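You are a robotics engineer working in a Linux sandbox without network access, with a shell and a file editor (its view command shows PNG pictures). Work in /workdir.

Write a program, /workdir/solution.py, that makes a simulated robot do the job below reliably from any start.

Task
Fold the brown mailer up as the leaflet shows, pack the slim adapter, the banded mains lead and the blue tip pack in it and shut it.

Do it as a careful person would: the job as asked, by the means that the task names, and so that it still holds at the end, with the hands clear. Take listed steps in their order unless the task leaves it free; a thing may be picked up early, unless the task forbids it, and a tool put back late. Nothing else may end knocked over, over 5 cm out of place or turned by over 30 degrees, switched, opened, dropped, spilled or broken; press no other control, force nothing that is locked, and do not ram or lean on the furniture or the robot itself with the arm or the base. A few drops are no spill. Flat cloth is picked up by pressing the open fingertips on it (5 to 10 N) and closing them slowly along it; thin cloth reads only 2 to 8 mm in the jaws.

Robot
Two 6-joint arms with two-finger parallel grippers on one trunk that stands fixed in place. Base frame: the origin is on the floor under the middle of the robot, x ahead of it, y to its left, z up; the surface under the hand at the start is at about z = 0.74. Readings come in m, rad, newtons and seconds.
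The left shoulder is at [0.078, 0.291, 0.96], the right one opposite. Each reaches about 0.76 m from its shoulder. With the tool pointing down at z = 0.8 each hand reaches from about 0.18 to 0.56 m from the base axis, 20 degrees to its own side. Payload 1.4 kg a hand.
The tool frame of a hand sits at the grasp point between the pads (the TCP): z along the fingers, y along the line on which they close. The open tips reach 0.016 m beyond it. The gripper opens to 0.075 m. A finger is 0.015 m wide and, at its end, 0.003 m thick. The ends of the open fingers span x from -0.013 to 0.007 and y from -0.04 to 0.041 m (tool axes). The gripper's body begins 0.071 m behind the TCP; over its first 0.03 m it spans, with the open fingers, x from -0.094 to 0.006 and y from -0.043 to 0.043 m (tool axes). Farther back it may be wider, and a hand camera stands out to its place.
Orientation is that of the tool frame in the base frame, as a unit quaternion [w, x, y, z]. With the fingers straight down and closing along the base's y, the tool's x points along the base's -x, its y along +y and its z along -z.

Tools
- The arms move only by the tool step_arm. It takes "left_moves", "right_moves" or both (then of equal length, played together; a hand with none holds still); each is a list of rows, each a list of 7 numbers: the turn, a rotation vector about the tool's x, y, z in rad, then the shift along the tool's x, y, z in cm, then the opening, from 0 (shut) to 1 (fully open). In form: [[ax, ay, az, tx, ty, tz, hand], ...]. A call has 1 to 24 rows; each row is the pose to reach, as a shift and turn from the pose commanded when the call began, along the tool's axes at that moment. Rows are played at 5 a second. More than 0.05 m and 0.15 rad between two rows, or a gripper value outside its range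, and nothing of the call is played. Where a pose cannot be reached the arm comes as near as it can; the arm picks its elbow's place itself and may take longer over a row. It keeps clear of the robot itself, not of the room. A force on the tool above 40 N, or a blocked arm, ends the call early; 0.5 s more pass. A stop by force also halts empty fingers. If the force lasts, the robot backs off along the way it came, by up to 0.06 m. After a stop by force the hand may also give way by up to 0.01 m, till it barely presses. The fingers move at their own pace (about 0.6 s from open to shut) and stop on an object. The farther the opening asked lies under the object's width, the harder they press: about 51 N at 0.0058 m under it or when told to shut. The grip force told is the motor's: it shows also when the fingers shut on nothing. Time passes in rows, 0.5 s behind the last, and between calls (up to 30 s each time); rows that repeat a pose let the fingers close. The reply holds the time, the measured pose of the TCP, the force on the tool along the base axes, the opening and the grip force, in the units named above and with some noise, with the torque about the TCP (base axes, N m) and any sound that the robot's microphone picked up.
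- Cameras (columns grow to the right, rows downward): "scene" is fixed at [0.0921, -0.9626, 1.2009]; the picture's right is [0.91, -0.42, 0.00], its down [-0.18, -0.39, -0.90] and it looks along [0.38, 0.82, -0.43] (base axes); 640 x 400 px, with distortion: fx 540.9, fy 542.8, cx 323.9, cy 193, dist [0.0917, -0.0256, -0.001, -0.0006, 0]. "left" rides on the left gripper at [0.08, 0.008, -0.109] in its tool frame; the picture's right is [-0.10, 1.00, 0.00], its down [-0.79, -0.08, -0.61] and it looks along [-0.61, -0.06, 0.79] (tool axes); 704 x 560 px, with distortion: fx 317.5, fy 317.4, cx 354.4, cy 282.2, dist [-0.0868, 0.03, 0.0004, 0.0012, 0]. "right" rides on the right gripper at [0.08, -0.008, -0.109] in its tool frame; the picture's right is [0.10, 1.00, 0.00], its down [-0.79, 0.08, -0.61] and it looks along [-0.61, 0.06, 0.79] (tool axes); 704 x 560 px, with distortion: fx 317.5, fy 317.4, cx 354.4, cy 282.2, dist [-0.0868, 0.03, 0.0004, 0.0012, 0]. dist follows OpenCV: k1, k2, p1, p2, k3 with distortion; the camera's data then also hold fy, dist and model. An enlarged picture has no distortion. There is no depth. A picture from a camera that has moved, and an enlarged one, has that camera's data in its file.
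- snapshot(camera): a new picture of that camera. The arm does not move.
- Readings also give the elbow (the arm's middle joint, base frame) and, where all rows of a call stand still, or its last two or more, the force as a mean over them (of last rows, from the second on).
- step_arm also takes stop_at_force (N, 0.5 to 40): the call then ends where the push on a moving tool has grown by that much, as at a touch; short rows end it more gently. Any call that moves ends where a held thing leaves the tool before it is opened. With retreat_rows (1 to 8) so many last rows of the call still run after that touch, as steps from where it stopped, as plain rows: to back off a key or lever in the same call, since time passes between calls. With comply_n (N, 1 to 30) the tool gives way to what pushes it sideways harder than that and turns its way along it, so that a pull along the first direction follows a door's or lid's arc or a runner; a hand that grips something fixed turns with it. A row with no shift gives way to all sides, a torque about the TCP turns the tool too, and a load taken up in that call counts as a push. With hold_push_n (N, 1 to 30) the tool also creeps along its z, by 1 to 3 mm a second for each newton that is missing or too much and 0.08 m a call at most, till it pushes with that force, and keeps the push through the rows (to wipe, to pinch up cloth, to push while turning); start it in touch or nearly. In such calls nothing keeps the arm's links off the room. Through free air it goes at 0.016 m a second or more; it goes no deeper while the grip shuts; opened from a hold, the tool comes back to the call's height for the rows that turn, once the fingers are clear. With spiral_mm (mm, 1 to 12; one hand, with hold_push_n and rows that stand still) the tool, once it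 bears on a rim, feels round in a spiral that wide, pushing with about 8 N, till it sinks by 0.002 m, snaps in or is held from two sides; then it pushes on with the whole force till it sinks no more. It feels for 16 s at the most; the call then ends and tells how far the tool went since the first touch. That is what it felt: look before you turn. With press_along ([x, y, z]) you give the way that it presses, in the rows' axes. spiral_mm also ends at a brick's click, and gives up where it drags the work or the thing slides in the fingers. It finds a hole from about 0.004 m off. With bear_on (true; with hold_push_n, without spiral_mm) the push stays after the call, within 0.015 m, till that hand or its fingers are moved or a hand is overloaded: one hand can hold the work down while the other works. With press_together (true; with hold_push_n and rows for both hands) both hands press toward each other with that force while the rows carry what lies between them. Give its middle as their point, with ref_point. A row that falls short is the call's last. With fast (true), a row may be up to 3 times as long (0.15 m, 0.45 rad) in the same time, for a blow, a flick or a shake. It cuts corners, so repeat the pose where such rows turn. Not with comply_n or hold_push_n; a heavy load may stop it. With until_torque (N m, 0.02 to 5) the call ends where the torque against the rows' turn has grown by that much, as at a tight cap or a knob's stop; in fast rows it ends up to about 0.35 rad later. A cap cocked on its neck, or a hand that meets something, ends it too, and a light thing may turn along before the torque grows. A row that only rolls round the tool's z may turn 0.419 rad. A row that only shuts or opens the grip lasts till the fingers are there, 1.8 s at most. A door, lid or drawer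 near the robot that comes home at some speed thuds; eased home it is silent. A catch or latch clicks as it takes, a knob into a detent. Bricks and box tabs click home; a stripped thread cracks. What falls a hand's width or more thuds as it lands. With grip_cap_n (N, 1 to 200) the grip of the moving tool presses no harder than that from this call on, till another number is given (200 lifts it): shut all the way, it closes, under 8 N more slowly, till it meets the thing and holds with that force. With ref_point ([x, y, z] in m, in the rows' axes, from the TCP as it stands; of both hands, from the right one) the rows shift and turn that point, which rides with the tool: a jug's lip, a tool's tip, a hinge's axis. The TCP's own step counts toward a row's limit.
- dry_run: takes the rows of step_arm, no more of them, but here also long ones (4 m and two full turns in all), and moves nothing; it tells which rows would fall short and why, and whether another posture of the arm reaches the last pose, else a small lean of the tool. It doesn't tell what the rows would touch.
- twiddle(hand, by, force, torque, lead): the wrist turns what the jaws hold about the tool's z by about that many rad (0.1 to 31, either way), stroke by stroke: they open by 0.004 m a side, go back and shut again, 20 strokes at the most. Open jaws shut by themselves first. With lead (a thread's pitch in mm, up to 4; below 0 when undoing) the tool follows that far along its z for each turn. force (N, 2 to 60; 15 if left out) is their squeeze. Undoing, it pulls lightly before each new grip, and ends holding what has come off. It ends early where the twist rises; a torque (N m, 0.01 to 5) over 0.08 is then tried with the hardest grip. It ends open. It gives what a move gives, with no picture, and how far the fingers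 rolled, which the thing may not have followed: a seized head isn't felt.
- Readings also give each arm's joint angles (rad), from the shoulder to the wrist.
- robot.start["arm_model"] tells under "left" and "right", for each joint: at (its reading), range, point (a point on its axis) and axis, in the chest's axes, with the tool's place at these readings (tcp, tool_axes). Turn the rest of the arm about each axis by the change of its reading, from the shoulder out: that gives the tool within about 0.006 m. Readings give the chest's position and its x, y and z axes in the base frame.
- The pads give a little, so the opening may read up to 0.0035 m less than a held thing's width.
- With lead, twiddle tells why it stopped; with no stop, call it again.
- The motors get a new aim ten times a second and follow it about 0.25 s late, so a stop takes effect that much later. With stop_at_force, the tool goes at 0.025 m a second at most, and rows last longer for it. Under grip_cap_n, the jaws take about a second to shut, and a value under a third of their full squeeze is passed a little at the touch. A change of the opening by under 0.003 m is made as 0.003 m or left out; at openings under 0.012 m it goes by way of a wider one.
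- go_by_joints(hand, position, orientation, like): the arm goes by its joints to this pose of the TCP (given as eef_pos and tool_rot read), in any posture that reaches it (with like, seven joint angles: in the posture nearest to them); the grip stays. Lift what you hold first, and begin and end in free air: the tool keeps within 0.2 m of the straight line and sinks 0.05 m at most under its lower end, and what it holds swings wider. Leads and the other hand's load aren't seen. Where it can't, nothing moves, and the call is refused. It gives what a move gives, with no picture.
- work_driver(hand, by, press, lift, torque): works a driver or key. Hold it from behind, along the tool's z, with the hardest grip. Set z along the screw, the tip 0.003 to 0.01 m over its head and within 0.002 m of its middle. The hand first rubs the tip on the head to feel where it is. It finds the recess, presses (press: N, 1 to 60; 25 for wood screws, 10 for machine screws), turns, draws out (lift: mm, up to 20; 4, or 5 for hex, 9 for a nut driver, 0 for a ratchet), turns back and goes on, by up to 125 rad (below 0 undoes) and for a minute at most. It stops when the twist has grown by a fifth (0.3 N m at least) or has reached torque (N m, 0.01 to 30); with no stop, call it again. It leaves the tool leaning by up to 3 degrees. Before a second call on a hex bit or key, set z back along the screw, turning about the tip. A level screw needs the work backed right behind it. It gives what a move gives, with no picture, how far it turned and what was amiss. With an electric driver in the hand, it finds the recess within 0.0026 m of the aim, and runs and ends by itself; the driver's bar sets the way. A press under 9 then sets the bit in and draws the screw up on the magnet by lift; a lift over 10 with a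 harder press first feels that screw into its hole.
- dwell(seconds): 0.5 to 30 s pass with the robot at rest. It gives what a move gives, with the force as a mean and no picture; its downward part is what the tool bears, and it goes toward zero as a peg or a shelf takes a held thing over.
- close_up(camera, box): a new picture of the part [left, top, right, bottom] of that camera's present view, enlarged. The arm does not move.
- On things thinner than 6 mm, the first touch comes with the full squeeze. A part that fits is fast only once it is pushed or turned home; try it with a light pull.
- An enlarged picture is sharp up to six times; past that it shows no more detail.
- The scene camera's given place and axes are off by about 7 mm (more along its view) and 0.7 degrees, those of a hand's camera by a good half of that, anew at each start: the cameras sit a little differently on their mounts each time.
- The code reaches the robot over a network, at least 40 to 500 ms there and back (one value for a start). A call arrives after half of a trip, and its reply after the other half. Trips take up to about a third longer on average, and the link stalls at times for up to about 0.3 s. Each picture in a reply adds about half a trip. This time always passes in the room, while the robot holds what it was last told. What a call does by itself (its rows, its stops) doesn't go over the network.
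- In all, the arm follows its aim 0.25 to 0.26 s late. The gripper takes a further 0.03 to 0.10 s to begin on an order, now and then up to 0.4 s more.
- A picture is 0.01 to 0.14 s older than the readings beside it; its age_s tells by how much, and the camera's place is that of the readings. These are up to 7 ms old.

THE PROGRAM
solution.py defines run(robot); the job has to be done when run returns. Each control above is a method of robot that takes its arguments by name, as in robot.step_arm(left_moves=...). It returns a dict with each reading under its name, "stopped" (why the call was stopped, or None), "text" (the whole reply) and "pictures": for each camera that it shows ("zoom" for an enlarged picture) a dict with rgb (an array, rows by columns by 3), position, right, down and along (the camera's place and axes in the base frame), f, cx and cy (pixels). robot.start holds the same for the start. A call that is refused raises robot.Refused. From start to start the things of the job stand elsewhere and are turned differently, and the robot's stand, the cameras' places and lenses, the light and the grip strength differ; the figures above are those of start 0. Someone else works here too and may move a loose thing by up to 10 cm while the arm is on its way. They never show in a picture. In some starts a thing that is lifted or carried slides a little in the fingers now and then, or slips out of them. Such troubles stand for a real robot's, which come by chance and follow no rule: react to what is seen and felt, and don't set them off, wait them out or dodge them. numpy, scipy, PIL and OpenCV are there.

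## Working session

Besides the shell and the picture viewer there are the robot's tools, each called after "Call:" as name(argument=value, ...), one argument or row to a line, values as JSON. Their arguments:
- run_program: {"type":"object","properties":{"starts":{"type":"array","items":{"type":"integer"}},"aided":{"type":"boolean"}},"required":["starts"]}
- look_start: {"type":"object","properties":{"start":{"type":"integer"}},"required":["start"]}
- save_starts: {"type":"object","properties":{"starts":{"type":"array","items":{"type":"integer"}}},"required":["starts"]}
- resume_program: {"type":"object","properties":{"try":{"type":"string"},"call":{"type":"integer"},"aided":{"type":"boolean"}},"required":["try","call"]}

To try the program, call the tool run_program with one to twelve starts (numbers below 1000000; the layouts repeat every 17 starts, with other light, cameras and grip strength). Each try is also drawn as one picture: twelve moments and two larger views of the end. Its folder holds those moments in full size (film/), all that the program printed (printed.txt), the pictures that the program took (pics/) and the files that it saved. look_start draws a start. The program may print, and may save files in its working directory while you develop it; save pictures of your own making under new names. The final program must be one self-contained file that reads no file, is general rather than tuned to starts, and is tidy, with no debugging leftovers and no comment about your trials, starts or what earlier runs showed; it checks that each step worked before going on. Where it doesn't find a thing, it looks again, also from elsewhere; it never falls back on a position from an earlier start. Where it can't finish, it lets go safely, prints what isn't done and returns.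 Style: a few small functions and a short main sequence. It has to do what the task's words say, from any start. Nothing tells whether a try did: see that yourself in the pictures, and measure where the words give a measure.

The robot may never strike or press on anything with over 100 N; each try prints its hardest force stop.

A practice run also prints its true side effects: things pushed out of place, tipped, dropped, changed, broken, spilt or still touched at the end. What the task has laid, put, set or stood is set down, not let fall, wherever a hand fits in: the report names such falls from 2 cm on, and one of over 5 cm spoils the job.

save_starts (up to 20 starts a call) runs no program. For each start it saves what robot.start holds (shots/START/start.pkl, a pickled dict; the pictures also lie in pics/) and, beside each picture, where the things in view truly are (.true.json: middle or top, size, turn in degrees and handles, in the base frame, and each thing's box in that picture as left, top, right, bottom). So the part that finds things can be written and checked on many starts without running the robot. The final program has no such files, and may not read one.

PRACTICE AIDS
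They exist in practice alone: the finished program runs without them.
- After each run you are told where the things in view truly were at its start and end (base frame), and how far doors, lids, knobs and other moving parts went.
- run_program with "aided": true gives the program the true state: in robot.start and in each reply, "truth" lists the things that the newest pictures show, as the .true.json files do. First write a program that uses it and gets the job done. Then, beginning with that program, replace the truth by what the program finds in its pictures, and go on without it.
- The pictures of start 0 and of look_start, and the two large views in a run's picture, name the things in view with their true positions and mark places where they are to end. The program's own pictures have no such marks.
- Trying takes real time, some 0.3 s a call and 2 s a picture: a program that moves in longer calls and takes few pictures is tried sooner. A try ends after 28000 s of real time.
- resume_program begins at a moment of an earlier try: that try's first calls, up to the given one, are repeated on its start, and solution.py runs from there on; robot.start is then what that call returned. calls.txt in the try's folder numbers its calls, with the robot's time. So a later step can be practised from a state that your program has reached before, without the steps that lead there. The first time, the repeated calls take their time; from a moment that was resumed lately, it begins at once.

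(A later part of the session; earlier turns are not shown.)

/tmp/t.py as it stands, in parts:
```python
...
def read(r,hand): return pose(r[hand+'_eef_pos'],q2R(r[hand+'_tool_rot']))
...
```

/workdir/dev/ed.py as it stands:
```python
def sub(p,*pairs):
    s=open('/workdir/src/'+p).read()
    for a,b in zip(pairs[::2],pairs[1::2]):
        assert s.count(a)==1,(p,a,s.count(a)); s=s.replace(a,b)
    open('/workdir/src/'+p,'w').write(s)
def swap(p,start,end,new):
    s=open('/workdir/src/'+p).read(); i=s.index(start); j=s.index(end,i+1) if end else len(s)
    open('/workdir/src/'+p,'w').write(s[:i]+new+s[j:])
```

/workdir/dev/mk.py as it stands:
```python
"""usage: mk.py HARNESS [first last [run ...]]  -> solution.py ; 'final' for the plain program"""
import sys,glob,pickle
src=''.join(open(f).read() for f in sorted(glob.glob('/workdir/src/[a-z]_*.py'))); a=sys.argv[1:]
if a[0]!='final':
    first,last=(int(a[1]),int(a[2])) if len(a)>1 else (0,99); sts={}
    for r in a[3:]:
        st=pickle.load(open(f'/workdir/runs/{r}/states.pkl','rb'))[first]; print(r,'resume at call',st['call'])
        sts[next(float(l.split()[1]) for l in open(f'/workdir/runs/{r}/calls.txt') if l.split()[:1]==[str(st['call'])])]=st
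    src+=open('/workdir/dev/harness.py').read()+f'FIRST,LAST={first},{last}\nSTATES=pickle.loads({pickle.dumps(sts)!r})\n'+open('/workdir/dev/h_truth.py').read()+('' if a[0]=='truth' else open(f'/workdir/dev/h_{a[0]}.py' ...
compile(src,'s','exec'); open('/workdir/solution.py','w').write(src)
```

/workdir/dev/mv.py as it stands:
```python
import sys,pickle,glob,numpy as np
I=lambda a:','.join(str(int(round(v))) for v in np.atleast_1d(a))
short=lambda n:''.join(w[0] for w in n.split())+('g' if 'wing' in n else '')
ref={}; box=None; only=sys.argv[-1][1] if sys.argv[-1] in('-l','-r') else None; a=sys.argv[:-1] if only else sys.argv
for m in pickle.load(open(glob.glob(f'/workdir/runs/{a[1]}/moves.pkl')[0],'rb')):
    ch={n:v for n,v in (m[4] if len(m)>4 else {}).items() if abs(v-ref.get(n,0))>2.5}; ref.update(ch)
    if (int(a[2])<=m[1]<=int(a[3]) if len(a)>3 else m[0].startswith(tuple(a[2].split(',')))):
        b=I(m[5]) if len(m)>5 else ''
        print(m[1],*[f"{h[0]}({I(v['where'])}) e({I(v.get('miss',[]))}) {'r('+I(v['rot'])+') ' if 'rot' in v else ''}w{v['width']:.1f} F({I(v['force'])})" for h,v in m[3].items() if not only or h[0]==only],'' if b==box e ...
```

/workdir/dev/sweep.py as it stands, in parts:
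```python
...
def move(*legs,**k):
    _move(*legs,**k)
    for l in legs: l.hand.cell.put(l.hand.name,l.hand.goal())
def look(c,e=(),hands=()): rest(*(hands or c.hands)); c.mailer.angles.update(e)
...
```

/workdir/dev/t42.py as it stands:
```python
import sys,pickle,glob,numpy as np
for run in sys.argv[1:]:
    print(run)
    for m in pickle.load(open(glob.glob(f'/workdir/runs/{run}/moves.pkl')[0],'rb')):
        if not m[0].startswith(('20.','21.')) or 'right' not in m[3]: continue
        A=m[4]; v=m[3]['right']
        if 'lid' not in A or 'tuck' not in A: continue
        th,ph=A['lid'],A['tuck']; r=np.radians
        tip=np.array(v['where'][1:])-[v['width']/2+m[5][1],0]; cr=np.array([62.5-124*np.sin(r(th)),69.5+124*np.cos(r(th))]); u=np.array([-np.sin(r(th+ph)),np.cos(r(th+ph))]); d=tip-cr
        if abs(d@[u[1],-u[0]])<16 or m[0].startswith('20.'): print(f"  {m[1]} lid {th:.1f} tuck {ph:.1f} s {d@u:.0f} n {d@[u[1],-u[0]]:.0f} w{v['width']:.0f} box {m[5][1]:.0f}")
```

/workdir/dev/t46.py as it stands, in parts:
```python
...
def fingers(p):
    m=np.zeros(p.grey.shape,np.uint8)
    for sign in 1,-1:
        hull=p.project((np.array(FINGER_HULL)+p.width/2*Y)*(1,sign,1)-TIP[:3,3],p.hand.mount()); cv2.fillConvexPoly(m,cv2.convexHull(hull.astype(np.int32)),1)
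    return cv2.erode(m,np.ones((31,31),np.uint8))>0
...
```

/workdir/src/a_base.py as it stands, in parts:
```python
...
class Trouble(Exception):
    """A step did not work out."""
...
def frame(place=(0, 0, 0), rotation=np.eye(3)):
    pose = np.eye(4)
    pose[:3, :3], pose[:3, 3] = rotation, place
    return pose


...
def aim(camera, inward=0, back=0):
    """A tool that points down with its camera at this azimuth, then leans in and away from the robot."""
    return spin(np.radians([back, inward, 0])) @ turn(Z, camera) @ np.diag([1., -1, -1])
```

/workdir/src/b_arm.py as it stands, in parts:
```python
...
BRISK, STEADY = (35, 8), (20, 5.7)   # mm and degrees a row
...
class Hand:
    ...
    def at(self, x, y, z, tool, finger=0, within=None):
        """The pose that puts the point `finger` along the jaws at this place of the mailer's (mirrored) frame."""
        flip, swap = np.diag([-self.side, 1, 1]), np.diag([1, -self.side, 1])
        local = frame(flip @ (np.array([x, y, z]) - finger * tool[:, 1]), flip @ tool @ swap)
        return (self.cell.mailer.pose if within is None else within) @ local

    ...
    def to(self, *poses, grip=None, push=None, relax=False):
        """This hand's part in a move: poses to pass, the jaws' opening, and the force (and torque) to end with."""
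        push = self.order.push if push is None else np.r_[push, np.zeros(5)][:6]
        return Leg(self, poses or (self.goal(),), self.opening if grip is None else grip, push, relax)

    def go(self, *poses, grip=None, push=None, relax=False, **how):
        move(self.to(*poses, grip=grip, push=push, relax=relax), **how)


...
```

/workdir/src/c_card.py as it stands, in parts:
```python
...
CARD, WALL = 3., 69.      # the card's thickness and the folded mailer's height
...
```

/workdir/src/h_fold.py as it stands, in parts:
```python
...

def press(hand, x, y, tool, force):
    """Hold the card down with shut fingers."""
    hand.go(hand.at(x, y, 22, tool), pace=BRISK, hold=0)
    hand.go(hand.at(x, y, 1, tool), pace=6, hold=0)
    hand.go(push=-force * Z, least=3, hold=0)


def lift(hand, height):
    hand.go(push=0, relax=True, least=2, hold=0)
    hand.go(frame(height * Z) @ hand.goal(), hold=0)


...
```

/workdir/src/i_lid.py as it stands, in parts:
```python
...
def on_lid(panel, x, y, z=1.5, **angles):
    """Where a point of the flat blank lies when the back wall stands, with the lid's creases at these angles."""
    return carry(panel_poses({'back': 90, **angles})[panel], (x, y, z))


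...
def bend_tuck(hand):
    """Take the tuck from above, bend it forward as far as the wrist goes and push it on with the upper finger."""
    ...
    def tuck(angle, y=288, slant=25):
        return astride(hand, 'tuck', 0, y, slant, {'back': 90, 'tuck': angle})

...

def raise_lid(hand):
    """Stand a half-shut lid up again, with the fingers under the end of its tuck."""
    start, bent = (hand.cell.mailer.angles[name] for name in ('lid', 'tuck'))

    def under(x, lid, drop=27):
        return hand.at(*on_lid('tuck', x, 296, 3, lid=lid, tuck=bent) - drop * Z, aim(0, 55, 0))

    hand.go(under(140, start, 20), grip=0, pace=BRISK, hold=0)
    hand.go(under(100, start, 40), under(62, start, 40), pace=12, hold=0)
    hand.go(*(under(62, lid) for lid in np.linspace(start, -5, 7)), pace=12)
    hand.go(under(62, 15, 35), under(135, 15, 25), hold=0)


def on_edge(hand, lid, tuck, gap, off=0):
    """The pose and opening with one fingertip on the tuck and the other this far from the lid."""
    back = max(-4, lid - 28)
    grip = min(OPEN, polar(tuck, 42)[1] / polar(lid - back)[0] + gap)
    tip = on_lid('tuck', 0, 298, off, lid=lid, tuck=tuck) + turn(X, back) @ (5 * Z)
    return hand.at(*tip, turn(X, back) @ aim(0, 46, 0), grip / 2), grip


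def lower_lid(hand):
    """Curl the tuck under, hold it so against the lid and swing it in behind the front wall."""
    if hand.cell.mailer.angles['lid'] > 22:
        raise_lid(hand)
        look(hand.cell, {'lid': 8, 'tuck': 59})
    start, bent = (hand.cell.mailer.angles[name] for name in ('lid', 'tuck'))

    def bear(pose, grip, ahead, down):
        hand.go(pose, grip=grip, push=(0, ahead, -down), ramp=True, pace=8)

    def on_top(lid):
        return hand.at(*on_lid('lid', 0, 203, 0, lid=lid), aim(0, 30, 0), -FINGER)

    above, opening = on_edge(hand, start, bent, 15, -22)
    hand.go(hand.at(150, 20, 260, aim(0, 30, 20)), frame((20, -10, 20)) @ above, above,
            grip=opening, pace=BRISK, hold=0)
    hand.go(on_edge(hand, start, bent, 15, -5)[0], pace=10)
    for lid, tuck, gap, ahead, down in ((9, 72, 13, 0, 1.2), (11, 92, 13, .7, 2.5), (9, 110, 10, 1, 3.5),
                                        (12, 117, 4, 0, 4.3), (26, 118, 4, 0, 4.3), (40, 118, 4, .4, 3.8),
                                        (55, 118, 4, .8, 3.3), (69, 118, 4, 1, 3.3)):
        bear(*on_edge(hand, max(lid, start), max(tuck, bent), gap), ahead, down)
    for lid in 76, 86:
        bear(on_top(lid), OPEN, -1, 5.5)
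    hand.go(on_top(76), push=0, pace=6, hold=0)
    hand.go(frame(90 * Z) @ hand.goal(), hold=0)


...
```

```bash
cd /workdir; cp src/i_lid.py dev/i_lid_v127.py; python3 - <<'E'
exec(open('dev/ed.py').read())
swap('i_lid.py','def raise_lid','def on_edge','''def raise_lid(hand):
    """Stand a half-shut lid up again, with slanting fingers under the edge of its tuck."""
    helper, tool, holder = hand.other, aim(0, 22, 40), aim(-90, 20, 10)
    start, bent = (hand.cell.mailer.angles[name] for name in ('lid', 'tuck'))

    def under(lid, ahead=0):
        return hand.at(*on_lid('tuck', 0, 318, lid=lid, tuck=bent) + 25 * tool[:, 2] + (ahead - 10) * Y, tool)

    move(hand.to(hand.at(120, -90, 200, tool), frame((-20, 0, 30)) @ under(start, -20), grip=0),
         helper.to(helper.at(130, -45, 130, holder), grip=0), pace=BRISK, hold=0)
    press(helper, 101, -45, holder, 10, WALL)
    hand.go(under(start, -20), under(start), *map(under, np.linspace(start, -10, 6)[1:]), pace=12)
    hand.go(under(10, -40), hand.at(150, -40, 230, tool), hold=0)
    lift(helper, 60)


''')
sub('h_fold.py','''def press(hand, x, y, tool, force):
    """Hold the card down with shut fingers."""
    hand.go(hand.at(x, y, 22, tool), pace=BRISK, hold=0)
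    hand.go(hand.at(x, y, 1, tool), pace=6, hold=0)''','''def press(hand, x, y, tool, force, z=0):
    """Hold the card down with shut fingers."""
    hand.go(hand.at(x, y, z + 22, tool), pace=BRISK, hold=0)
    hand.go(hand.at(x, y, z + 1, tool), pace=6, hold=0)''')
E
cat dev/sweep.py | head -60; grep -n "def raise_lid" -A18 src/i_lid.py
```

```text
"""offline: play the choreography on a perfect robot, check joints / gaps / leaflet"""
import sys,glob,numpy as np
import geo, base1
src=''.join(open(f'/workdir/src/{f}.py').read() for f in ['a_base','b_arm','c_card','h_fold','i_lid'])
exec(src); feel_card=lambda *a:0; white_balance=lambda a:1; FLEX=0*FLEX; BACKLASH=0*BACKLASH
def Q(R): q=Rotation.from_matrix(R).as_quat(); return [q[3],*q[:3]]
class Cell:
    def __init__(s,x0,y0,yaw=-90):
        s.mailer=Mailer(); s.attempt=0; s.load=None; s.station=s.mailer.pose=on_table(x0,y0,yaw); s.reply={'pictures':{n:dict(rgb=0,right=X,down=Y,along=Z,position=X) for n in ('left','right')}}; s.rec=[]; s.told=[]; s.tag=''; s.calls=0; s.rows=0
        for n,sg in(('left',1),('right',-1)): s.put(n,frame((300,150*sg,1000),DOWN))
        s.hands=s.left,s.right=Hand(s,'left'),Hand(s,'right')
    def put(s,n,T): T=T@inv(TIP); s.reply.update({n+'_eef_pos':T[:3,3]/1000,n+'_tool_rot':Q(T[:3,:3]),n+'_gripper_width':.003})
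    def call(s,name,**k): s.calls+=1; s.rows+=max(len(v) for v in k.values() if isinstance(v,list)); return dict(stopped=None,text='')
_move,_st=move,stations
def stations(legs,pace,least):
    rows=_st(legs,pace,least); c=legs[0].hand.cell
    for r in rows:
        d={h.name:(h.goal(),h.opening) for h in(c.left,c.right)}; d.update({l.hand.name:(p,l.grip) for l,p in zip(legs,r)}); c.rec.append((c.tag,d))
    return rows
_or=orders
def orders(legs,rows):
    t=_or(legs,rows); c=legs[0].hand.cell
    c.told+=[(c.tag,l.hand.name,o.told,l.grip,l.hand.order.push) for r in t for l,o in zip(legs,r)]
    return t
def move(*legs,**k):
    _move(*legs,**k)
    for l in legs: l.hand.cell.put(l.hand.name,l.hand.goal())
def look(c,e=(),hands=()): rest(*(hands or c.hands)); c.mailer.angles.update(e)
def play(c):
    L,R=c.left,c.right
    def S(f,*a,r=True):
        c.tag=f.__name__+':'+''.join(h.name[0] for h in a if isinstance(h,Hand)); f(*a)
        if r: c.tag+='>rest'; rest(L,R)
    S(rest,L,R)
    for h in(R,L): S(prise_flap,h); S(prise_back_ear,h)
    S(prise_front,R); c.mailer.angles['front']=12; S(raise_front,R); c.mailer.angles['front']=42; S(raise_front,R)
    for h in(R,L): S(fold_front_ear,h)
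    S(right_front,R)
    for h in(R,L): S(fold_back_ear,h)
    c.mailer.angles['front']=87; S(fold_side,R); c.mailer.angles['back']=50; S(raise_back,L); c.mailer.angles['right outer wall']=90; S(fold_side,L); c.mailer.angles.update(tuck=53,lid=2)
    S(bend_wings,L,R); S(crease_wings,L,R); c.mailer.angles['tuck']=0; S(bend_tuck,R); c.mailer.angles['tuck']=59; S(lower_lid,R); c.mailer.angles.update(lid=54,tuck=56); S(lower_lid,R); S(press_lid,R)
def M(T): T=T@inv(TIP); T=T.copy(); T[:3,3]/=1000; return T
def leaf(x,y): return [np.array([[x+dx,y+dy,.74+dz] for dx,dz in((0,0),(.14,.265),(.18,0)) for dy in(0,-.4)])]
if __name__=='__main__':
  for x0,y0 in eval(sys.argv[1]):
    c=Cell(x0,y0)
    try: play(c)
    except Trouble as e: print('TROUBLE',c.tag,e)
    print('==',x0,y0,'calls',c.calls,'rows',c.rows); out={}
    for tag,d in c.rec:
        A={h:geo.arm_parts(h,M(T),g/75) for h,(T,g) in d.items()}; o=out.setdefault(tag,dict(m=(9,''),arm=1,plate=1,leaf=1))
        for h in d:
            q=base1.ik(h,M(d[h][0])); q=LOW if q is None else q; mm=np.minimum(q-LOW,HIGH-q); o['m']=min(o['m'],(base1.margin(h,M(d[h][0])),h[0]+str(mm.argmin()+1))); o['plate']=min(o['plate'],geo.gap(A[h][:-1],geo.PLATE)[0])
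        o['arm']=min(o['arm'],geo.gap(A['left'],A['right'])[0]); lf=geo.gap(A['right'],leaf(.453,-.149))
        if lf[0]<o['leaf']: o['leaf'],o['lp']=lf[0],' '+geo.NAMES[lf[1]]+str((1000*M(d['right'][0])[:3,3]).round())
    for tag,h,T,g,_ in c.told:
        d=geo.gap(geo.arm_parts(h,M(T),g/75)[:-1],geo.PLATE); o=out[tag]; o['told']=min(o.get('told',(1,)),(d[0],h[0],geo.NAMES[d[1]])); o['ped']=min(o.get('ped',(99,)),(round(pedestal_gap(T)),h[0],*(carry(inv(c.station),T[:3,3])).round().astype(int).tolist()))
    for t,o in out.items():
        s=(f" m{o['m'][0]:.2f}{o['m'][1]}" if o['m'][0]<.2 else '')+''.join(f" {k}{o[k]*1000:.0f}" for k,l in(('arm',.035),('plate',.04),('leaf',.025)) if o[k]<l)
        if o['told'][0]<.035: s+=f" told{o['told'][0]*1000:.0f}{o['told'][1:]}"
66:def raise_lid(hand):
67-    """Stand a half-shut lid up again, with slanting fingers under the edge of its tuck."""
68-    helper, tool, holder = hand.other, aim(0, 22, 40), aim(-90, 20, 10)
69-    start, bent = (hand.cell.mailer.angles[name] for name in ('lid', 'tuck'))
70-
71-    def under(lid, ahead=0):
72-        return hand.at(*on_lid('tuck', 0, 318, lid=lid, tuck=bent) + 25 * tool[:, 2] + (ahead - 10) * Y, tool)
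73-
74-    move(hand.to(hand.at(120, -90, 200, tool), frame((-20, 0, 30)) @ under(start, -20), grip=0),
75-         helper.to(helper.at(130, -45, 130, holder), grip=0), pace=BRISK, hold=0)
76-    press(helper, 101, -45, holder, 10, WALL)
77-    hand.go(under(start, -20), under(start), *map(under, np.linspace(start, -10, 6)[1:]), pace=12)
78-    hand.go(under(10, -40), hand.at(150, -40, 230, tool), hold=0)
79-    lift(helper, 60)
80-
81-
82-def on_edge(hand, lid, tuck, gap, off=0):
83-    """The pose and opening with one fingertip on the tuck and the other this far from the lid."""
84-    back = max(-4, lid - 28)
```

```bash
cd /workdir/dev; python3 sweep.py "[(385,0),(365,80),(375,0)]" 2>&1 | grep -E "==|TROUBLE|lower_lid"
```

```text
== 385 0 calls 340 rows 1874
   lower_lid:r  PED(1, 'r', -7, -109, 95)
== 365 80 calls 340 rows 1868
   lower_lid:r  plate35 PED(-3, 'r', -6, -114, 99)
== 375 0 calls 340 rows 1872
   lower_lid:r  PED(1, 'r', -7, -124, 117)
```

```bash
cd /workdir; sed -i 's/bent) + 25 \* tool\[:, 2\] + (ahead - 10) \* Y, tool)/bent) + 20 * tool[:, 2] + (ahead - 8) * Y, tool)/; s/under(start, -20)/under(start, -14)/g' src/i_lid.py; cd dev; python3 sweep.py "[(385,0),(365,80),(375,0)]" 2>&1 | grep -E "==|TROUBLE|lower_lid"; cd ..; python3 dev/mk.py lidfail 20 99 095_start4 106_start14
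```

```text
== 385 0 calls 340 rows 1873
   lower_lid:r  PED(3, 'r', -5, -104, 98)
== 365 80 calls 340 rows 1867
   lower_lid:r  plate39 told35('r', 'body') PED(1, 'r', -5, -119, 117)
== 375 0 calls 340 rows 1871
   lower_lid:r  PED(1, 'r', -6, -119, 121)
095_start4 resume at call 465
106_start14 resume at call 470
```

Call:
resume_program(
  try="095_start4",
  call=465,
  aided=true,
)

```text
start 4: the program ran to its end; ended at 818 s after 66 calls; force stops 0; side effects: none; picture: runs/128_start4/film.png
truly, at the start (base frame, m): brown mailer middle [0.407, -0.023, 0.741], turned -67.0 degrees; slim adapter middle [0.328, 0.297, 0.753], turned 65.0 degrees; brown mailer inside top [0.411, -0.021, 0.743], turned -67.0 degrees; banded mains lead middle [0.544, 0.308, 0.749], turned -49.0 degrees; blue tip pack middle [0.474, -0.341, 0.749], turned -38.0 degrees; brown mailer left inner wall middle [0.325, 0.173, 0.741], turned to 0.0 degrees (shut 90.0, open 0.0); brown mailer front wall middle [0.317, -0.06, 0.741], turned to 0.0 degrees (shut 90.0, open 0.0); brown mailer left wall top middle [0.339, 0.139, 0.741], turned to 0.0 degrees (shut 90.0, open 0.0); brown mailer left outer wall middle [0.354, 0.104, 0.741], turned to 0.0 degrees (shut 90.0, open 0.0); brown mailer right front ear middle [0.367, -0.179, 0.741], turned to -0.0 degrees (shut 90.0, open 0.0); brown mailer left back ear middle [0.446, 0.134, 0.741], turned to 0.0 degrees (shut 90.0, open 0.0); brown mailer right outer wall middle [0.46, -0.149, 0.741], turned to 0.0 degrees (shut 90.0, open 0.0); brown mailer left front ear middle [0.268, 0.059, 0.741], turned to -0.0 degrees (shut 90.0, open 0.0); brown mailer right wall top middle [0.474, -0.184, 0.741], turned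 to 0.0 degrees (shut 90.0, open 0.0); brown mailer left lid wing middle [0.542, 0.161, 0.741], turned to 0.0 degrees (shut 90.0, open 0.0); brown mailer right inner wall middle [0.489, -0.218, 0.741], turned to 0.0 degrees (shut 90.0, open 0.0)
truly, at the end (base frame, m): brown mailer middle [0.373, -0.017, 0.741], turned -87.0 degrees; brown mailer right wall top middle [0.378, -0.117, 0.81], turned to 81.5 degrees (shut 90.0, open 0.0); brown mailer right front ear middle [0.342, -0.119, 0.775], turned to 89.6 degrees (shut 90.0, open 0.0); brown mailer right lid wing middle [0.378, -0.108, 0.782], turned to 92.8 degrees (shut 90.0, open 0.0); brown mailer right outer wall middle [0.378, -0.12, 0.776], turned to 89.7 degrees (shut 90.0, open 0.0); brown mailer right inner wall middle [0.377, -0.113, 0.777], turned to 97.8 degrees (shut 90.0, open 0.0); brown mailer left wall top middle [0.368, 0.083, 0.81], turned to 82.1 degrees (shut 90.0, open 0.0); brown mailer lid middle [0.374, -0.017, 0.807], turned to 91.5 degrees (shut 90.0, open 0.0); brown mailer left outer wall middle [0.368, 0.086, 0.776], turned to 89.6 degrees (shut 90.0, open 0.0); brown mailer left front ear middle [0.332, 0.081, 0.775], turned to 89.6 degrees (shut 90.0, open 0.0); brown mailer left lid wing middle [0.369, 0.074, 0.782], turned to 93.2 degrees (shut 90.0, open 0.0); brown mailer left inner wall middle [0.368, 0.079, 0.777], turned to 97.3 degrees (shut 90.0, open 0.0); brown mailer front wall middle [0.308, -0.02, 0.775], turned to 89.2 degrees (shut 90.0, open 0.0); brown mailer tuck flap middle [0.312, -0.02, 0.774], turned to 88.1 degrees (shut 90.0, open 0.0); brown mailer back wall middle [0.436, -0.014, 0.776], turned to 90.6 degrees (shut 90.0, open 0.0); leaflet middle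 [0.711, -0.356, 0.873], turned -82.0 degrees
truly, parts that move: brown mailer left inner wall turns from 90 (shut) to 0 (open) degrees: 0 at the start, 0 to 97.7 on the way, 97.3 at the end; brown mailer front wall turns from 90 (shut) to 0 (open) degrees: 0 at the start, 0 to 90.2 on the way, 89.2 at the end; brown mailer left wall top turns from 90 (shut) to 0 (open) degrees: 0 at the start, 0 to 82.1 on the way, 82.1 at the end; brown mailer left outer wall turns from 90 (shut) to 0 (open) degrees: 0 at the start, 0 to 90.4 on the way, 89.6 at the end; brown mailer right front ear turns from 90 (shut) to 0 (open) degrees: -0 at the start, -0 to 89.6 on the way, 89.6 at the end; brown mailer left back ear turns from 90 (shut) to 0 (open) degrees: 0 at the start, 0 to 0 on the way, 0 at the end; brown mailer right outer wall turns from 90 (shut) to 0 (open) degrees: 0 at the start, 0 to 89.7 on the way, 89.7 at the end; brown mailer left front ear turns from 90 (shut) to 0 (open) degrees: -0 at the start, -0 to 90 on the way, 89.6 at the end
20 t56
lower_lid: test
21 l29 t68 moved 7,-7,-2 | 21#1 l5 moved 13,2,1 | 21#1 l90 t104 !t89 | 22 l90 !t88
The mailer is folded, packed and shut.
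t 818 calls 531 real 219
```

Call:
resume_program(
  try="106_start14",
  call=470,
  aided=true,
)

```text
start 14: the program ran to its end; ended at 1217 s after 145 calls; force stops 0; side effects: none; picture: runs/129_start14/film.png
truly, at the start (base frame, m): brown mailer middle [0.412, 0.002, 0.741], turned -98.0 degrees; slim adapter middle [0.333, 0.317, 0.753], turned -158.0 degrees; brown mailer inside top [0.416, 0.001, 0.743], turned -98.0 degrees; banded mains lead middle [0.585, 0.225, 0.749], turned 165.0 degrees; blue tip pack middle [0.345, -0.379, 0.749], turned 79.0 degrees; brown mailer right front ear middle [0.299, -0.113, 0.741], turned to -0.0 degrees (shut 90.0, open 0.0); brown mailer front wall middle [0.315, 0.015, 0.741], turned to 0.0 degrees (shut 90.0, open 0.0); brown mailer right outer wall middle [0.394, -0.135, 0.741], turned to 0.0 degrees (shut 90.0, open 0.0); brown mailer left front ear middle [0.333, 0.142, 0.741], turned to -0.0 degrees (shut 90.0, open 0.0); brown mailer right wall top middle [0.389, -0.172, 0.741], turned to 0.0 degrees (shut 90.0, open 0.0); brown mailer right inner wall middle [0.384, -0.208, 0.741], turned to 0.0 degrees (shut 90.0, open 0.0); brown mailer left wall top middle [0.436, 0.175, 0.741], turned to 0.0 degrees (shut 90.0, open 0.0); brown mailer left outer wall middle [0.43, 0.138, 0.741], turned to 0.0 degrees (shut 90.0, open 0.0); brown mailer left inner wall middle [0.44, 0.211, 0.741], turned to 0.0 degrees (shut 90.0, open 0.0); brown mailer right back ear middle [0.491, -0.139, 0.741], turned to 0.0 degrees (shut 90.0, open 0.0); brown mailer back wall middle [0.509, -0.012, 0.741], turned to -0.0 degrees (shut 90.0, open 0.0)
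truly, at the end (base frame, m): brown mailer middle [0.393, -0.004, 0.741], turned -88.0 degrees; slim adapter middle [0.397, 0.047, 0.756], turned -179.0 degrees; brown mailer inside top [0.397, -0.004, 0.743], turned -88.0 degrees; banded mains lead middle [0.392, -0.008, 0.752], turned -179.0 degrees; blue tip pack middle [0.381, -0.057, 0.752], turned -179.0 degrees; brown mailer right lid wing middle [0.392, -0.094, 0.824], turned to 93.8 degrees (shut 90.0, open 0.0); brown mailer tuck flap middle [0.327, -0.006, 0.896], turned to 0.8 degrees (shut 90.0, open 0.0); brown mailer right wall top middle [0.396, -0.104, 0.81], turned to 82.1 degrees (shut 90.0, open 0.0); brown mailer right front ear middle [0.361, -0.105, 0.774], turned to 89.6 degrees (shut 90.0, open 0.0); brown mailer left lid wing middle [0.386, 0.086, 0.824], turned to 93.2 degrees (shut 90.0, open 0.0); brown mailer right outer wall middle [0.396, -0.107, 0.776], turned to 89.7 degrees (shut 90.0, open 0.0); brown mailer right inner wall middle [0.396, -0.1, 0.777], turned to 97.3 degrees (shut 90.0, open 0.0); brown mailer left wall top middle [0.39, 0.096, 0.81], turned to 82.4 degrees (shut 90.0, open 0.0); brown mailer lid middle [0.404, -0.004, 0.844], turned to 54.8 degrees (shut 90.0, open 0.0); brown mailer left outer wall middle [0.39, 0.099, 0.776], turned to 89.6 degrees (shut 90.0, open 0.0); brown mailer left inner wall middle [0.39, 0.092, 0.777], turned to 97.0 degrees (shut 90.0, open 0.0)
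truly, parts that move: brown mailer right front ear turns from 90 (shut) to 0 (open) degrees: -0 at the start, -0 to 89.6 on the way, 89.6 at the end; brown mailer front wall turns from 90 (shut) to 0 (open) degrees: 0 at the start, 0 to 91.1 on the way, 90.5 at the end; brown mailer right outer wall turns from 90 (shut) to 0 (open) degrees: 0 at the start, 0 to 89.7 on the way, 89.7 at the end; brown mailer left front ear turns from 90 (shut) to 0 (open) degrees: -0 at the start, -0 to 89.6 on the way, 89.6 at the end; brown mailer right wall top turns from 90 (shut) to 0 (open) degrees: 0 at the start, 0 to 82.1 on the way, 82.1 at the end; brown mailer right inner wall turns from 90 (shut) to 0 (open) degrees: 0 at the start, 0 to 97.8 on the way, 97.3 at the end; brown mailer left wall top turns from 90 (shut) to 0 (open) degrees: 0 at the start, 0 to 82.4 on the way, 82.4 at the end; brown mailer left outer wall turns from 90 (shut) to 0 (open) degrees: 0 at the start, 0 to 90.4 on the way, 89.6 at the end
20 t60 !liw98 | 21 f80 l50 t54 ERR 0,-3,0 !f91 !liw98 | 21#1 f92 l10 moved 18,4,0 !liw98 | 21#1 l55 t48 !liw98 | 21#2 l40 t0 moved 15,7,6 !t-6 !liw97 | 21#2 l56 t7 !t1 !liw97 | 21#3 l8 t27 !t-5 !liw97 | 21#3 l55 t5 !liw97 | 21#4 l10 !t-7 !liw97 | 21#4 l56 !liw97
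Stopped because the step "lower lid" would not work. The mailer is not shut.
t 1217 calls 615 real 562
```

```bash
cd /workdir; python3 dev/t42.py 129_start14 | head -70; python3 dev/mv.py 129_start14 21. | head -60
```

```text
129_start14
  471 lid -1.4 tuck -0.3 s 69 n -52 w75 box -1
  472 lid -1.4 tuck -0.3 s 29 n -46 w75 box -1
  473 lid 2.2 tuck 8.4 s 30 n 1 w2 box 1
  474 lid 2.1 tuck 84.3 s 28 n 0 w2 box 0
  475 lid 5.9 tuck 93.5 s 38 n -6 w16 box 0
  476 lid 6.1 tuck 119.5 s 56 n 0 w39 box 0
  477 lid -0.7 tuck 61.6 s 51 n -3 w38 box 0
  478 lid -0.7 tuck 61.6 s 106 n -14 w38 box 0
  479 lid -0.7 tuck 61.6 s 130 n -66 w75 box 0
  483 lid 0.3 tuck 61.6 s 38 n 11 w51 box -2
  484 lid 5.4 tuck 73.7 s 45 n 7 w51 box -2
  485 lid 5.9 tuck 79.3 s 43 n 7 w51 box -2
  486 lid 5.1 tuck 80.2 s 41 n 6 w48 box -2
  487 lid 7.7 tuck 80.2 s 46 n 6 w43 box -2
  488 lid 22.0 tuck 82.3 s 43 n 7 w46 box -2
  489 lid 40.5 tuck 75.6 s 40 n 12 w46 box -2
  494 lid 78.3 tuck 50.1 s 22 n 13 w75 box 2
  503 lid -5.8 tuck 51.6 s 41 n -3 w0 box 3
  504 lid 12.5 tuck 51.3 s 89 n 3 w0 box 3
  511 lid 13.4 tuck 51.7 s 33 n 12 w51 box -0
  512 lid 23.3 tuck 53.6 s 15 n 8 w54 box -0
  513 lid 30.8 tuck 65.4 s 2 n 6 w57 box -0
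  514 lid 35.3 tuck 61.6 s -15 n -10 w51 box 1
  516 lid 53.7 tuck 61.2 s -14 n -15 w46 box 1
  517 lid 67.7 tuck 61.1 s -14 n -5 w46 box -0
  518 lid 81.8 tuck 61.1 s -17 n 2 w46 box -0
  519 lid 86.9 tuck 47.0 s -17 n 10 w45 box 2
  522 lid 77.5 tuck 47.7 s 20 n 7 w75 box 1
  531 lid 26.8 tuck -31.5 s 32 n 4 w0 box 7
  532 lid 26.7 tuck -55.6 s 38 n 1 w0 box 7
  540 lid 42.4 tuck -6.5 s 48 n 13 w15 box -0
  541 lid 59.9 tuck -2.4 s 26 n 13 w58 box -0
  542 lid 65.3 tuck -2.3 s 11 n 13 w61 box -0
  543 lid 66.9 tuck -2.3 s -3 n 12 w54 box -0
  544 lid 68.0 tuck -2.3 s -6 n 11 w46 box -0
  545 lid 69.1 tuck -2.3 s -7 n 11 w46 box -0
  546 lid 69.2 tuck -2.3 s -7 n 11 w46 box -0
  547 lid 83.4 tuck -2.3 s -4 n 16 w46 box -0
  549 lid 87.4 tuck 2.0 s 23 n 3 w75 box -0
  550 lid 88.2 tuck 0.6 s 25 n 2 w75 box -0
  551 lid 83.9 tuck 1.1 s 20 n 4 w75 box -0
  552 lid 55.6 tuck 1.1 s 52 n 15 w75 box -0
  553 lid 55.6 tuck 1.1 s 88 n 15 w75 box -0
  556 lid 55.6 tuck 1.1 s 94 n -11 w0 box -1
  560 lid -0.9 tuck -5.3 s 45 n 2 w0 box -1
  561 lid -8.4 tuck -5.3 s 47 n 1 w0 box -1
  568 lid 13.6 tuck -4.8 s 40 n 11 w35 box -2
  569 lid 15.7 tuck -4.3 s 42 n 11 w35 box -2
  570 lid 27.1 tuck -3.1 s 17 n 7 w54 box -2
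  571 lid 31.9 tuck -3.1 s 3 n 6 w57 box -2
  572 lid 31.2 tuck -3.1 s -16 n 8 w51 box -2
  573 lid 38.6 tuck -3.1 s -24 n 7 w43 box -2
  574 lid 52.7 tuck -3.1 s -21 n 6 w46 box -2
  575 lid 66.9 tuck -3.1 s -12 n 11 w46 box -2
  578 lid 87.6 tuck 2.7 s 21 n 3 w75 box -2
  579 lid 88.2 tuck 1.3 s 22 n 2 w75 box -2
  580 lid 83.5 tuck 1.3 s 18 n 5 w75 box -2
  581 lid 54.5 tuck 1.3 s 52 n 14 w75 box -2
  582 lid 54.5 tuck 1.3 s 88 n 9 w75 box -2
  585 lid 54.5 tuck 1.3 s 96 n -11 w0 box -1
  589 lid 1.2 tuck -19.1 s 46 n 0 w0 box -1
  590 lid -6.0 tuck -18.3 s 49 n -0 w0 box -1
  598 lid 13.3 tuck -6.7 s 44 n 13 w18 box -1
  599 lid 29.2 tuck -3.7 s 16 n 7 w54 box -1
  600 lid 31.7 tuck -3.7 s 3 n 6 w57 box -1
  601 lid 33.8 tuck -3.7 s -16 n 9 w51 box -1
  602 lid 39.5 tuck -3.7 s -23 n 8 w43 box -1
  603 lid 53.5 tuck -3.7 s -21 n 6 w46 box -1
  604 lid 67.0 tuck -3.7 s -11 n 11 w46 box -1
482 r(0,61,229) e(1,-4,-8) r(-1,-2,0) w50.9 F(7,3,2) [0,-2,0]
483 r(2,58,221) e(2,1,-2) r(0,-1,0) w50.9 F(6,2,2) 
484 r(1,32,208) e(1,1,-2) r(0,-1,-1) w50.9 F(6,1,2)  l5 t74
485 r(2,31,203) e(2,5,-5) r(0,-1,-1) w50.9 F(6,3,2)  t79
486 r(4,33,202) e(4,3,-8) r(0,-1,-1) w48.1 F(-5,-1,0) 
487 r(1,20,200) e(2,1,-7) r(0,-1,-1) w42.8 F(4,2,3) 
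488 r(4,-6,181) e(4,3,-8) r(0,-2,-1) w46.0 F(5,2,4)  l22 t82
489 r(7,-38,157) e(7,-2,-10) r(-1,-2,-1) w46.0 F(4,3,2)  l40 t76
490 r(8,-59,127) e(8,-1,-11) r(-1,-2,-1) w45.8 F(3,2,2)  l57 t72
491 r(9,-72,96) e(9,-2,-11) r(-1,-3,-1) w45.8 F(1,0,4)  l72 t67
492 r(1,-50,81) e(1,-9,-7) r(-2,0,0) w75.0 F(-4,-1,3) [-2,2,0] l85 t58
493 r(-1,-53,79) e(-1,-8,3) r(-2,0,0) w74.9 F(0,-2,11)  t50
494 r(-2,-44,91) e(-2,-3,3) r(-1,0,0) w74.9 F(0,0,-2) [-3,2,0] l78
495 r(-6,-40,180) e(-6,2,2) r(0,2,0) w75.0 F(-1,-1,-2)  l51
496 l(189,-42,202) e(0,2,2) r(0,0,0) w74.7 F(-2,1,-1) r(173,-46,200) e(1,1,0) r(0,0,0) w75.0 F(0,1,-3) 
499 l(129,-44,130) e(0,1,0) r(0,0,0) w0.0 F(1,1,1) r(-7,-123,150) e(1,0,1) r(0,0,0) w0.0 F(-1,-4,0) [0,3,0]
500 l(103,-49,90) e(1,-4,0) r(-1,0,1) w0.0 F(2,0,1) 
501 l(101,-45,75) e(0,0,5) r(0,0,0) w0.0 F(-1,1,6) 
502 l(101,-45,73) e(0,0,3) r(0,0,0) w0.0 F(1,1,18) 
503 r(-8,46,219) e(-2,-2,-2) r(-1,0,1) w0.0 F(-4,-5,-1) [1,3,0] l-6
504 r(147,-40,232) e(-3,0,2) r(0,1,0) w0.0 F(2,4,1)  l12
505 l(100,-44,75) e(-2,0,5) r(0,0,0) w0.0 F(-1,3,7) 
506 l(99,-42,132) e(-2,3,2) r(1,1,0) w0.0 F(0,0,-3) 
507 l(186,-45,200) e(0,-1,0) r(0,0,0) w75.0 F(-2,0,-2) r(173,-46,200) e(-1,0,0) r(0,0,0) w75.0 F(-3,-2,-2) [18,3,0]
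510 r(0,34,223) e(1,-5,-10) r(-1,-2,0) w50.9 F(6,2,0) [0,0,0]
511 r(0,35,215) e(0,2,-3) r(0,-1,0) w50.9 F(6,1,1) 
512 r(3,27,195) e(3,-1,-7) r(-1,-1,-1) w54.0 F(6,2,1)  l23 t54
513 r(1,24,181) e(1,-3,-5) r(-1,-1,-1) w57.2 F(0,-1,4)  l31 t65
514 r(4,33,163) e(4,1,-13) r(-1,-2,-1) w50.7 F(0,1,2) [-1,1,0] l35 t62
515 r(7,24,151) e(8,-2,-18) r(-2,-3,-1) w42.6 F(6,1,1)  l40
516 r(10,5,135) e(10,-2,-17) r(-2,-3,-1) w45.6 F(6,1,0)  l54
517 r(9,-15,121) e(9,-4,-14) r(-2,-3,-1) w45.6 F(4,2,1) [0,0,0] l68
518 r(9,-29,102) e(9,-3,-12) r(-2,-2,-1) w45.6 F(4,2,-1)  l82
519 r(2,-31,95) e(2,3,4) r(0,0,-1) w45.4 F(-2,-2,9) [-3,2,-1] l87 t47
520 r(3,-45,80) e(3,-4,-8) r(-1,-1,0) w75.0 F(-2,-1,2) [-3,1,-1] t51
521 r(1,-48,77) e(2,-3,2) r(-1,-1,0) w74.9 F(0,-2,14)  t48
522 r(0,-41,91) e(-1,0,3) r(0,0,0) w75.0 F(0,-1,-1)  l78
523 r(-4,-39,182) e(-4,3,4) r(1,1,0) w75.0 F(0,1,-2)  l54
524 l(205,-44,203) e(1,2,3) r(0,0,0) w75.0 F(0,0,-2) r(157,-49,199) e(0,1,0) r(0,0,0) w75.0 F(0,0,-3) 
527 l(128,-44,130) e(0,2,0) r(0,0,0) w0.0 F(0,1,2) r(-7,-129,141) e(1,0,-1) r(0,0,0) w0.0 F(0,-4,1) [0,0,0]
528 l(101,-49,89) e(0,-4,-2) r(-1,0,1) w0.0 F(1,0,2) 
529 l(100,-46,75) e(-1,-1,5) r(0,0,0) w0.0 F(-1,1,7) 
530 l(101,-46,73) e(0,-1,3) r(0,0,0) w0.0 F(-2,0,15) 
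531 r(-9,20,212) e() w0.0 F(-6,-3,-2) [0,7,3] l27 t-32
532 r(-10,32,213) e(-3,-19,-13) r(-4,-1,2) w0.0 F(-8,-4,-2)  t-56
533 r(150,-40,232) e(0,0,2) r(0,0,0) w0.0 F(1,2,1)  l42 t-7
534 l(99,-43,76) e(-3,2,5) r(0,1,-1) w0.0 F(-1,0,5) 
535 l(99,-44,131) e(-2,1,1) r(0,1,-1) w0.0 F(0,-1,-2) 
536 l(201,-55,199) e(-1,-2,-1) r(0,0,0) w75.0 F(0,-2,-3) r(159,-47,201) e(-1,0,1) r(0,0,0) w75.0 F(-5,-2,-2) [15,7,6]
539 r(0,-20,216) e(0,-1,-2) r(0,0,0) w14.6 F(4,2,1) [0,0,0]
540 r(0,-32,208) e(0,0,0) r(0,0,0) w14.6 F(4,2,1) 
541 r(3,-31,157) e(2,-4,-5) r(-1,-1,0) w58.1 F(0,1,1)  l60 t-2
542 r(6,-24,138) e(6,-4,-11) r(-2,-2,0) w61.2 F(-3,-1,0)  l65
543 r(6,-17,128) e(6,-5,-12) r(-2,-2,0) w54.3 F(-4,-2,1) 
544 r(7,-19,123) e(7,-7,-13) r(-2,-2,0) w46.4 F(0,0,2)  l68
545 r(8,-20,121) e(8,-8,-15) r(-3,-2,0) w46.4 F(-2,0,2) 
546 r(8,-19,121) e(8,-8,-15) r(-3,-2,0) w46.4 F(-1,0,2) 
547 r(9,-31,99) e(10,-5,-15) r(-3,-3,-1) w46.4 F(4,0,0)  l83
548 r(2,-32,93) e(2,2,2) r(0,0,-1) w46.2 F(-1,-3,8) [-1,1,0] l89
549 r(6,-47,78) e(5,-6,-10) r(-1,-2,0) w75.0 F(-3,-1,2) [0,0,0] t2
```

```bash
cd /workdir; python3 - <<'E'
exec(open('dev/ed.py').read())
swap('i_lid.py','def raise_lid','def on_edge','''def raise_lid(hand):
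    """Stand a half-shut lid up again, with slanting fingers under the edge of its tuck."""
    helper, tool, holder = hand.other, aim(0, 22, 40), aim(-90, 20, 10)
    start, bent = (hand.cell.mailer.angles[name] for name in ('lid', 'tuck'))
    aside = helper.at(150, -45, 120, holder)

    def under(lid, ahead=0):
        return hand.at(*on_lid('tuck', 0, 318, lid=lid, tuck=bent) + 20 * tool[:, 2] + (ahead - 8) * Y, tool)

    move(hand.to(hand.at(120, -90, 200, tool), frame((-20, 0, 30)) @ under(start, -14), grip=0),
         helper.to(aside, grip=0), pace=BRISK, hold=0)
    press(helper, 101, -45, holder, 10, WALL)
    hand.go(under(start, -14), under(start), *map(under, np.linspace(start, -14, 6)[1:]), pace=12)
    hand.go(under(10, -40), hand.at(150, -40, 230, tool), hold=0)
    lift(helper, 25)
    helper.go(aside, hold=0)


def ready_lid(hand):
    """Bring the lid and its tuck back to where lowering them begins."""
    cell = hand.cell
    raise_lid(hand)
    look(cell, {'lid': 8, 'tuck': 50})
    if cell.mailer.angles['lid'] > 18:
        raise Trouble('the lid would not stand up again')
    bend_tuck(hand)
    look(cell, {'lid': 2, 'tuck': 59})


''')
sub('i_lid.py','''    if hand.cell.mailer.angles['lid'] > 22:
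        raise_lid(hand)
        look(hand.cell, {'lid': 8, 'tuck': 59})
''','''    if hand.cell.attempt:
        ready_lid(hand)
''')
E
python3 dev/mk.py lidfail 20 99 095_start4 106_start14
```

```text
095_start4 resume at call 465
106_start14 resume at call 470
```

Call:
resume_program(
  try="106_start14",
  call=470,
  aided=true,
)

```text
start 14: the program ran to its end; ended at 1144 s after 114 calls; force stops 0; side effects: none; picture: runs/130_start14/film.png
truly, at the start (base frame, m): brown mailer middle [0.412, 0.002, 0.741], turned -98.0 degrees; slim adapter middle [0.333, 0.317, 0.753], turned -158.0 degrees; brown mailer inside top [0.416, 0.001, 0.743], turned -98.0 degrees; banded mains lead middle [0.585, 0.225, 0.749], turned 165.0 degrees; blue tip pack middle [0.345, -0.379, 0.749], turned 79.0 degrees; brown mailer right front ear middle [0.299, -0.113, 0.741], turned to -0.0 degrees (shut 90.0, open 0.0); brown mailer front wall middle [0.315, 0.015, 0.741], turned to 0.0 degrees (shut 90.0, open 0.0); brown mailer right outer wall middle [0.394, -0.135, 0.741], turned to 0.0 degrees (shut 90.0, open 0.0); brown mailer left front ear middle [0.333, 0.142, 0.741], turned to -0.0 degrees (shut 90.0, open 0.0); brown mailer right wall top middle [0.389, -0.172, 0.741], turned to 0.0 degrees (shut 90.0, open 0.0); brown mailer right inner wall middle [0.384, -0.208, 0.741], turned to 0.0 degrees (shut 90.0, open 0.0); brown mailer left wall top middle [0.436, 0.175, 0.741], turned to 0.0 degrees (shut 90.0, open 0.0); brown mailer left outer wall middle [0.43, 0.138, 0.741], turned to 0.0 degrees (shut 90.0, open 0.0); brown mailer left inner wall middle [0.44, 0.211, 0.741], turned to 0.0 degrees (shut 90.0, open 0.0); brown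 mailer right back ear middle [0.491, -0.139, 0.741], turned to 0.0 degrees (shut 90.0, open 0.0); brown mailer back wall middle [0.509, -0.012, 0.741], turned to -0.0 degrees (shut 90.0, open 0.0)
truly, at the end (base frame, m): brown mailer middle [0.447, 0.027, 0.741], turned -78.0 degrees; slim adapter middle [0.442, 0.076, 0.756], turned -169.0 degrees; brown mailer inside top [0.451, 0.028, 0.743], turned -78.0 degrees; banded mains lead middle [0.446, 0.022, 0.752], turned -167.0 degrees; blue tip pack middle [0.442, -0.028, 0.752], turned -168.0 degrees; brown mailer left lid wing middle [0.437, 0.118, 0.851], turned to 93.5 degrees (shut 90.0, open 0.0); brown mailer left wall top middle [0.426, 0.125, 0.81], turned to 82.1 degrees (shut 90.0, open 0.0); brown mailer right lid wing middle [0.475, -0.059, 0.852], turned to 94.0 degrees (shut 90.0, open 0.0); brown mailer tuck flap middle [0.435, 0.024, 0.945], turned to -4.8 degrees (shut 90.0, open 0.0); brown mailer right wall top middle [0.468, -0.071, 0.81], turned to 81.6 degrees (shut 90.0, open 0.0); brown mailer left outer wall middle [0.425, 0.128, 0.776], turned to 89.6 degrees (shut 90.0, open 0.0); brown mailer left inner wall middle [0.427, 0.121, 0.777], turned to 97.3 degrees (shut 90.0, open 0.0); brown mailer right front ear middle [0.434, -0.078, 0.774], turned to 89.6 degrees (shut 90.0, open 0.0); brown mailer right outer wall middle [0.468, -0.074, 0.776], turned to 89.7 degrees (shut 90.0, open 0.0); brown mailer right inner wall middle [0.467, -0.067, 0.777], turned to 97.7 degrees (shut 90.0, open 0.0); brown mailer lid middle [0.478, 0.034, 0.864], turned to 29.7 degrees (shut 90.0, open 0.0)
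truly, parts that move: brown mailer right front ear turns from 90 (shut) to 0 (open) degrees: -0 at the start, -0 to 89.6 on the way, 89.6 at the end; brown mailer front wall turns from 90 (shut) to 0 (open) degrees: 0 at the start, 0 to 90.6 on the way, 90.5 at the end; brown mailer right outer wall turns from 90 (shut) to 0 (open) degrees: 0 at the start, 0 to 89.7 on the way, 89.7 at the end; brown mailer left front ear turns from 90 (shut) to 0 (open) degrees: -0 at the start, -0 to 89.6 on the way, 89.6 at the end; brown mailer right wall top turns from 90 (shut) to 0 (open) degrees: 0 at the start, 0 to 81.6 on the way, 81.6 at the end; brown mailer right inner wall turns from 90 (shut) to 0 (open) degrees: 0 at the start, 0 to 97.8 on the way, 97.7 at the end; brown mailer left wall top turns from 90 (shut) to 0 (open) degrees: 0 at the start, 0 to 82.1 on the way, 82.1 at the end; brown mailer left outer wall turns from 90 (shut) to 0 (open) degrees: 0 at the start, 0 to 90.4 on the way, 89.6 at the end
20 t60 !liw98 | 21 f78 l51 t53 ERR -1,-2,0 !f91 !liw98 | 21#1 f92 l28 t35 moved 0,16,5 !l40 !t-7 !liw98
lower_lid: the lid would not stand up again
21#1 l28 !l40 !t-7 !liw98 | 21#2 l14 t15 !t-8 !liw98 | 21#2 l25 moved 0,46,8 !liw98
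lower_lid: a place is out of the right hand's reach
21#2 l26 !liw98 | 21#3 l30 t1 !liw97
lower_lid: the lid would not stand up again
21#3 l30 !liw97 | 21#4 l29 !liw97
lower_lid: the lid would not stand up again
21#4 l30 !liw97
Stopped because the step "lower lid" would not work. The mailer is not shut.
t 1144 calls 584 real 411
```

```bash
cd /workdir; python3 dev/mv.py 130_start14 21. | sed -n 13,40p; ls runs/130_start14/ runs/130_start14/film; cat dev/mv.py
```

```text
494 r(-1,-46,92) e(-1,-5,3) r(-1,0,0) w74.9 F(-2,1,-1)  l79
495 r(-6,-40,181) e(-6,2,2) r(0,1,0) w74.9 F(0,0,-2)  l51
496 l(189,-42,202) e(0,2,2) r(0,0,0) w74.7 F(-2,0,0) r(172,-43,200) e(0,2,0) r(0,0,0) w74.9 F(1,1,-2) [-2,3,-1]
499 l(150,-43,121) e(0,2,1) r(0,0,0) w0.0 F(0,0,2) r(-7,-124,150) e(0,-1,1) r(0,0,0) w0.0 F(0,-4,0) [1,2,0]
500 l(100,-48,91) e(0,-3,1) r(0,0,1) w0.0 F(0,1,2) 
501 l(100,-45,75) e(-1,0,5) r(0,0,0) w0.0 F(0,0,7) 
502 l(101,-46,73) e(0,-1,3) r(0,0,0) w0.0 F(0,1,14) 
503 r(-8,27,210) e() w0.0 F(-6,-4,-2) [0,16,5] l28 t-33
504 r(-10,39,210) e(-3,-20,-14) r(-4,-1,2) w0.0 F(-9,-4,-1)  t-58
505 r(150,-39,231) e(0,1,1) r(0,0,0) w0.0 F(2,2,1)  l40 t-7
506 l(97,-39,75) e(-4,6,5) r(1,1,-1) w0.0 F(0,1,6) 
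507 l(100,-43,95) e(-1,2,0) r(0,0,-1) w0.0 F(0,1,-2) 
508 l(151,-45,119) e(1,0,-1) r(0,0,0) w0.0 F(0,0,-3) 
509 l(185,-48,200) e(0,-1,0) r(0,0,0) w74.9 F(-3,1,-2) r(172,-44,200) e(-1,1,0) r(0,0,0) w75.0 F(-4,-1,-2) 
512 l(191,-45,201) e(0,-1,1) r(0,0,0) w74.9 F(0,-1,0) r(165,-77,201) e(-2,1,1) r(0,0,0) w75.0 F(0,1,0) [0,0,0]
513 l(191,-45,201) e(0,0,1) r(0,0,0) w74.9 F(0,0,0) r(166,-77,201) e(-2,1,1) r(0,0,0) w75.0 F(1,0,-1) 
514 l(191,-45,201) e(0,0,1) r(0,0,0) w74.9 F(2,-1,0) r(166,-77,201) e(-2,1,1) r(0,0,0) w75.0 F(0,0,0) 
515 l(191,-45,201) e(0,0,1) r(0,0,0) w74.9 F(1,0,0) r(166,-77,201) e(-2,1,1) r(0,0,0) w75.0 F(1,0,0) 
518 l(149,-44,122) e(0,2,1) r(0,0,0) w0.0 F(0,1,2) r(-12,-76,226) e(-3,1,1) r(0,0,0) w0.0 F(-1,-4,-2) 
519 l(104,-47,91) e(2,-3,0) r(-1,0,1) w0.0 F(-2,1,0) 
520 l(101,-44,75) e(0,1,5) r(0,0,-1) w0.0 F(0,0,6) 
521 l(102,-44,73) e(1,1,3) r(0,0,-1) w0.0 F(-1,1,14) 
522 r(-8,76,232) e(-2,-2,-2) r(-1,0,1) w0.0 F(-4,-4,-1)  l-0 t-18
523 r(150,-41,232) e(0,-1,2) r(0,0,0) w0.0 F(2,2,1)  l18 t-8
524 l(101,-43,75) e(-1,1,5) r(0,0,-1) w0.0 F(-1,2,7) 
525 l(100,-41,97) e(-1,4,2) r(0,0,0) w0.0 F(0,0,-3) 
526 l(150,-41,122) e(0,4,2) r(1,0,0) w0.0 F(2,0,-2) 
527 l(192,-45,200) e(1,0,0) r(0,0,0) w74.5 F(-6,1,-2) r(166,-77,200) e(-1,1,0) r(0,0,0) w74.9 F(-4,-1,-2) 
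runs/130_start14/:
calls.txt
film
film.png
log.pkl
moves.pkl
pics
printed.txt
solution.py
states.pkl

runs/130_start14/film:
00_895s.png
01_895s.png
02_942s.png
03_942s.png
04_992s.png
05_992s.png
06_1046s.png
07_1046s.png
08_1107s.png
09_1107s.png
10_1144s.png
11_1144s.png
import sys,pickle,glob,numpy as np
I=lambda a:','.join(str(int(round(v))) for v in np.atleast_1d(a))
short=lambda n:''.join(w[0] for w in n.split())+('g' if 'wing' in n else '')
ref={}; box=None; only=sys.argv[-1][1] if sys.argv[-1] in('-l','-r') else None; a=sys.argv[:-1] if only else sys.argv
for m in pickle.load(open(glob.glob(f'/workdir/runs/{a[1]}/moves.pkl')[0],'rb')):
    ch={n:v for n,v in (m[4] if len(m)>4 else {}).items() if abs(v-ref.get(n,0))>2.5}; ref.update(ch)
    if (int(a[2])<=m[1]<=int(a[3]) if len(a)>3 else m[0].startswith(tuple(a[2].split(',')))):
        b=I(m[5]) if len(m)>5 else ''
        print(m[1],*[f"{h[0]}({I(v['where'])}) e({I(v.get('miss',[]))}) {'r('+I(v['rot'])+') ' if 'rot' in v else ''}w{v['width']:.1f} F({I(v['force'])})" for h,v in m[3].items() if not only or h[0]==only],'' if b==box else f'[{b}]',*[f'{short(n)}{v:.0f}' for n,v in ch.items()]); box=b
```

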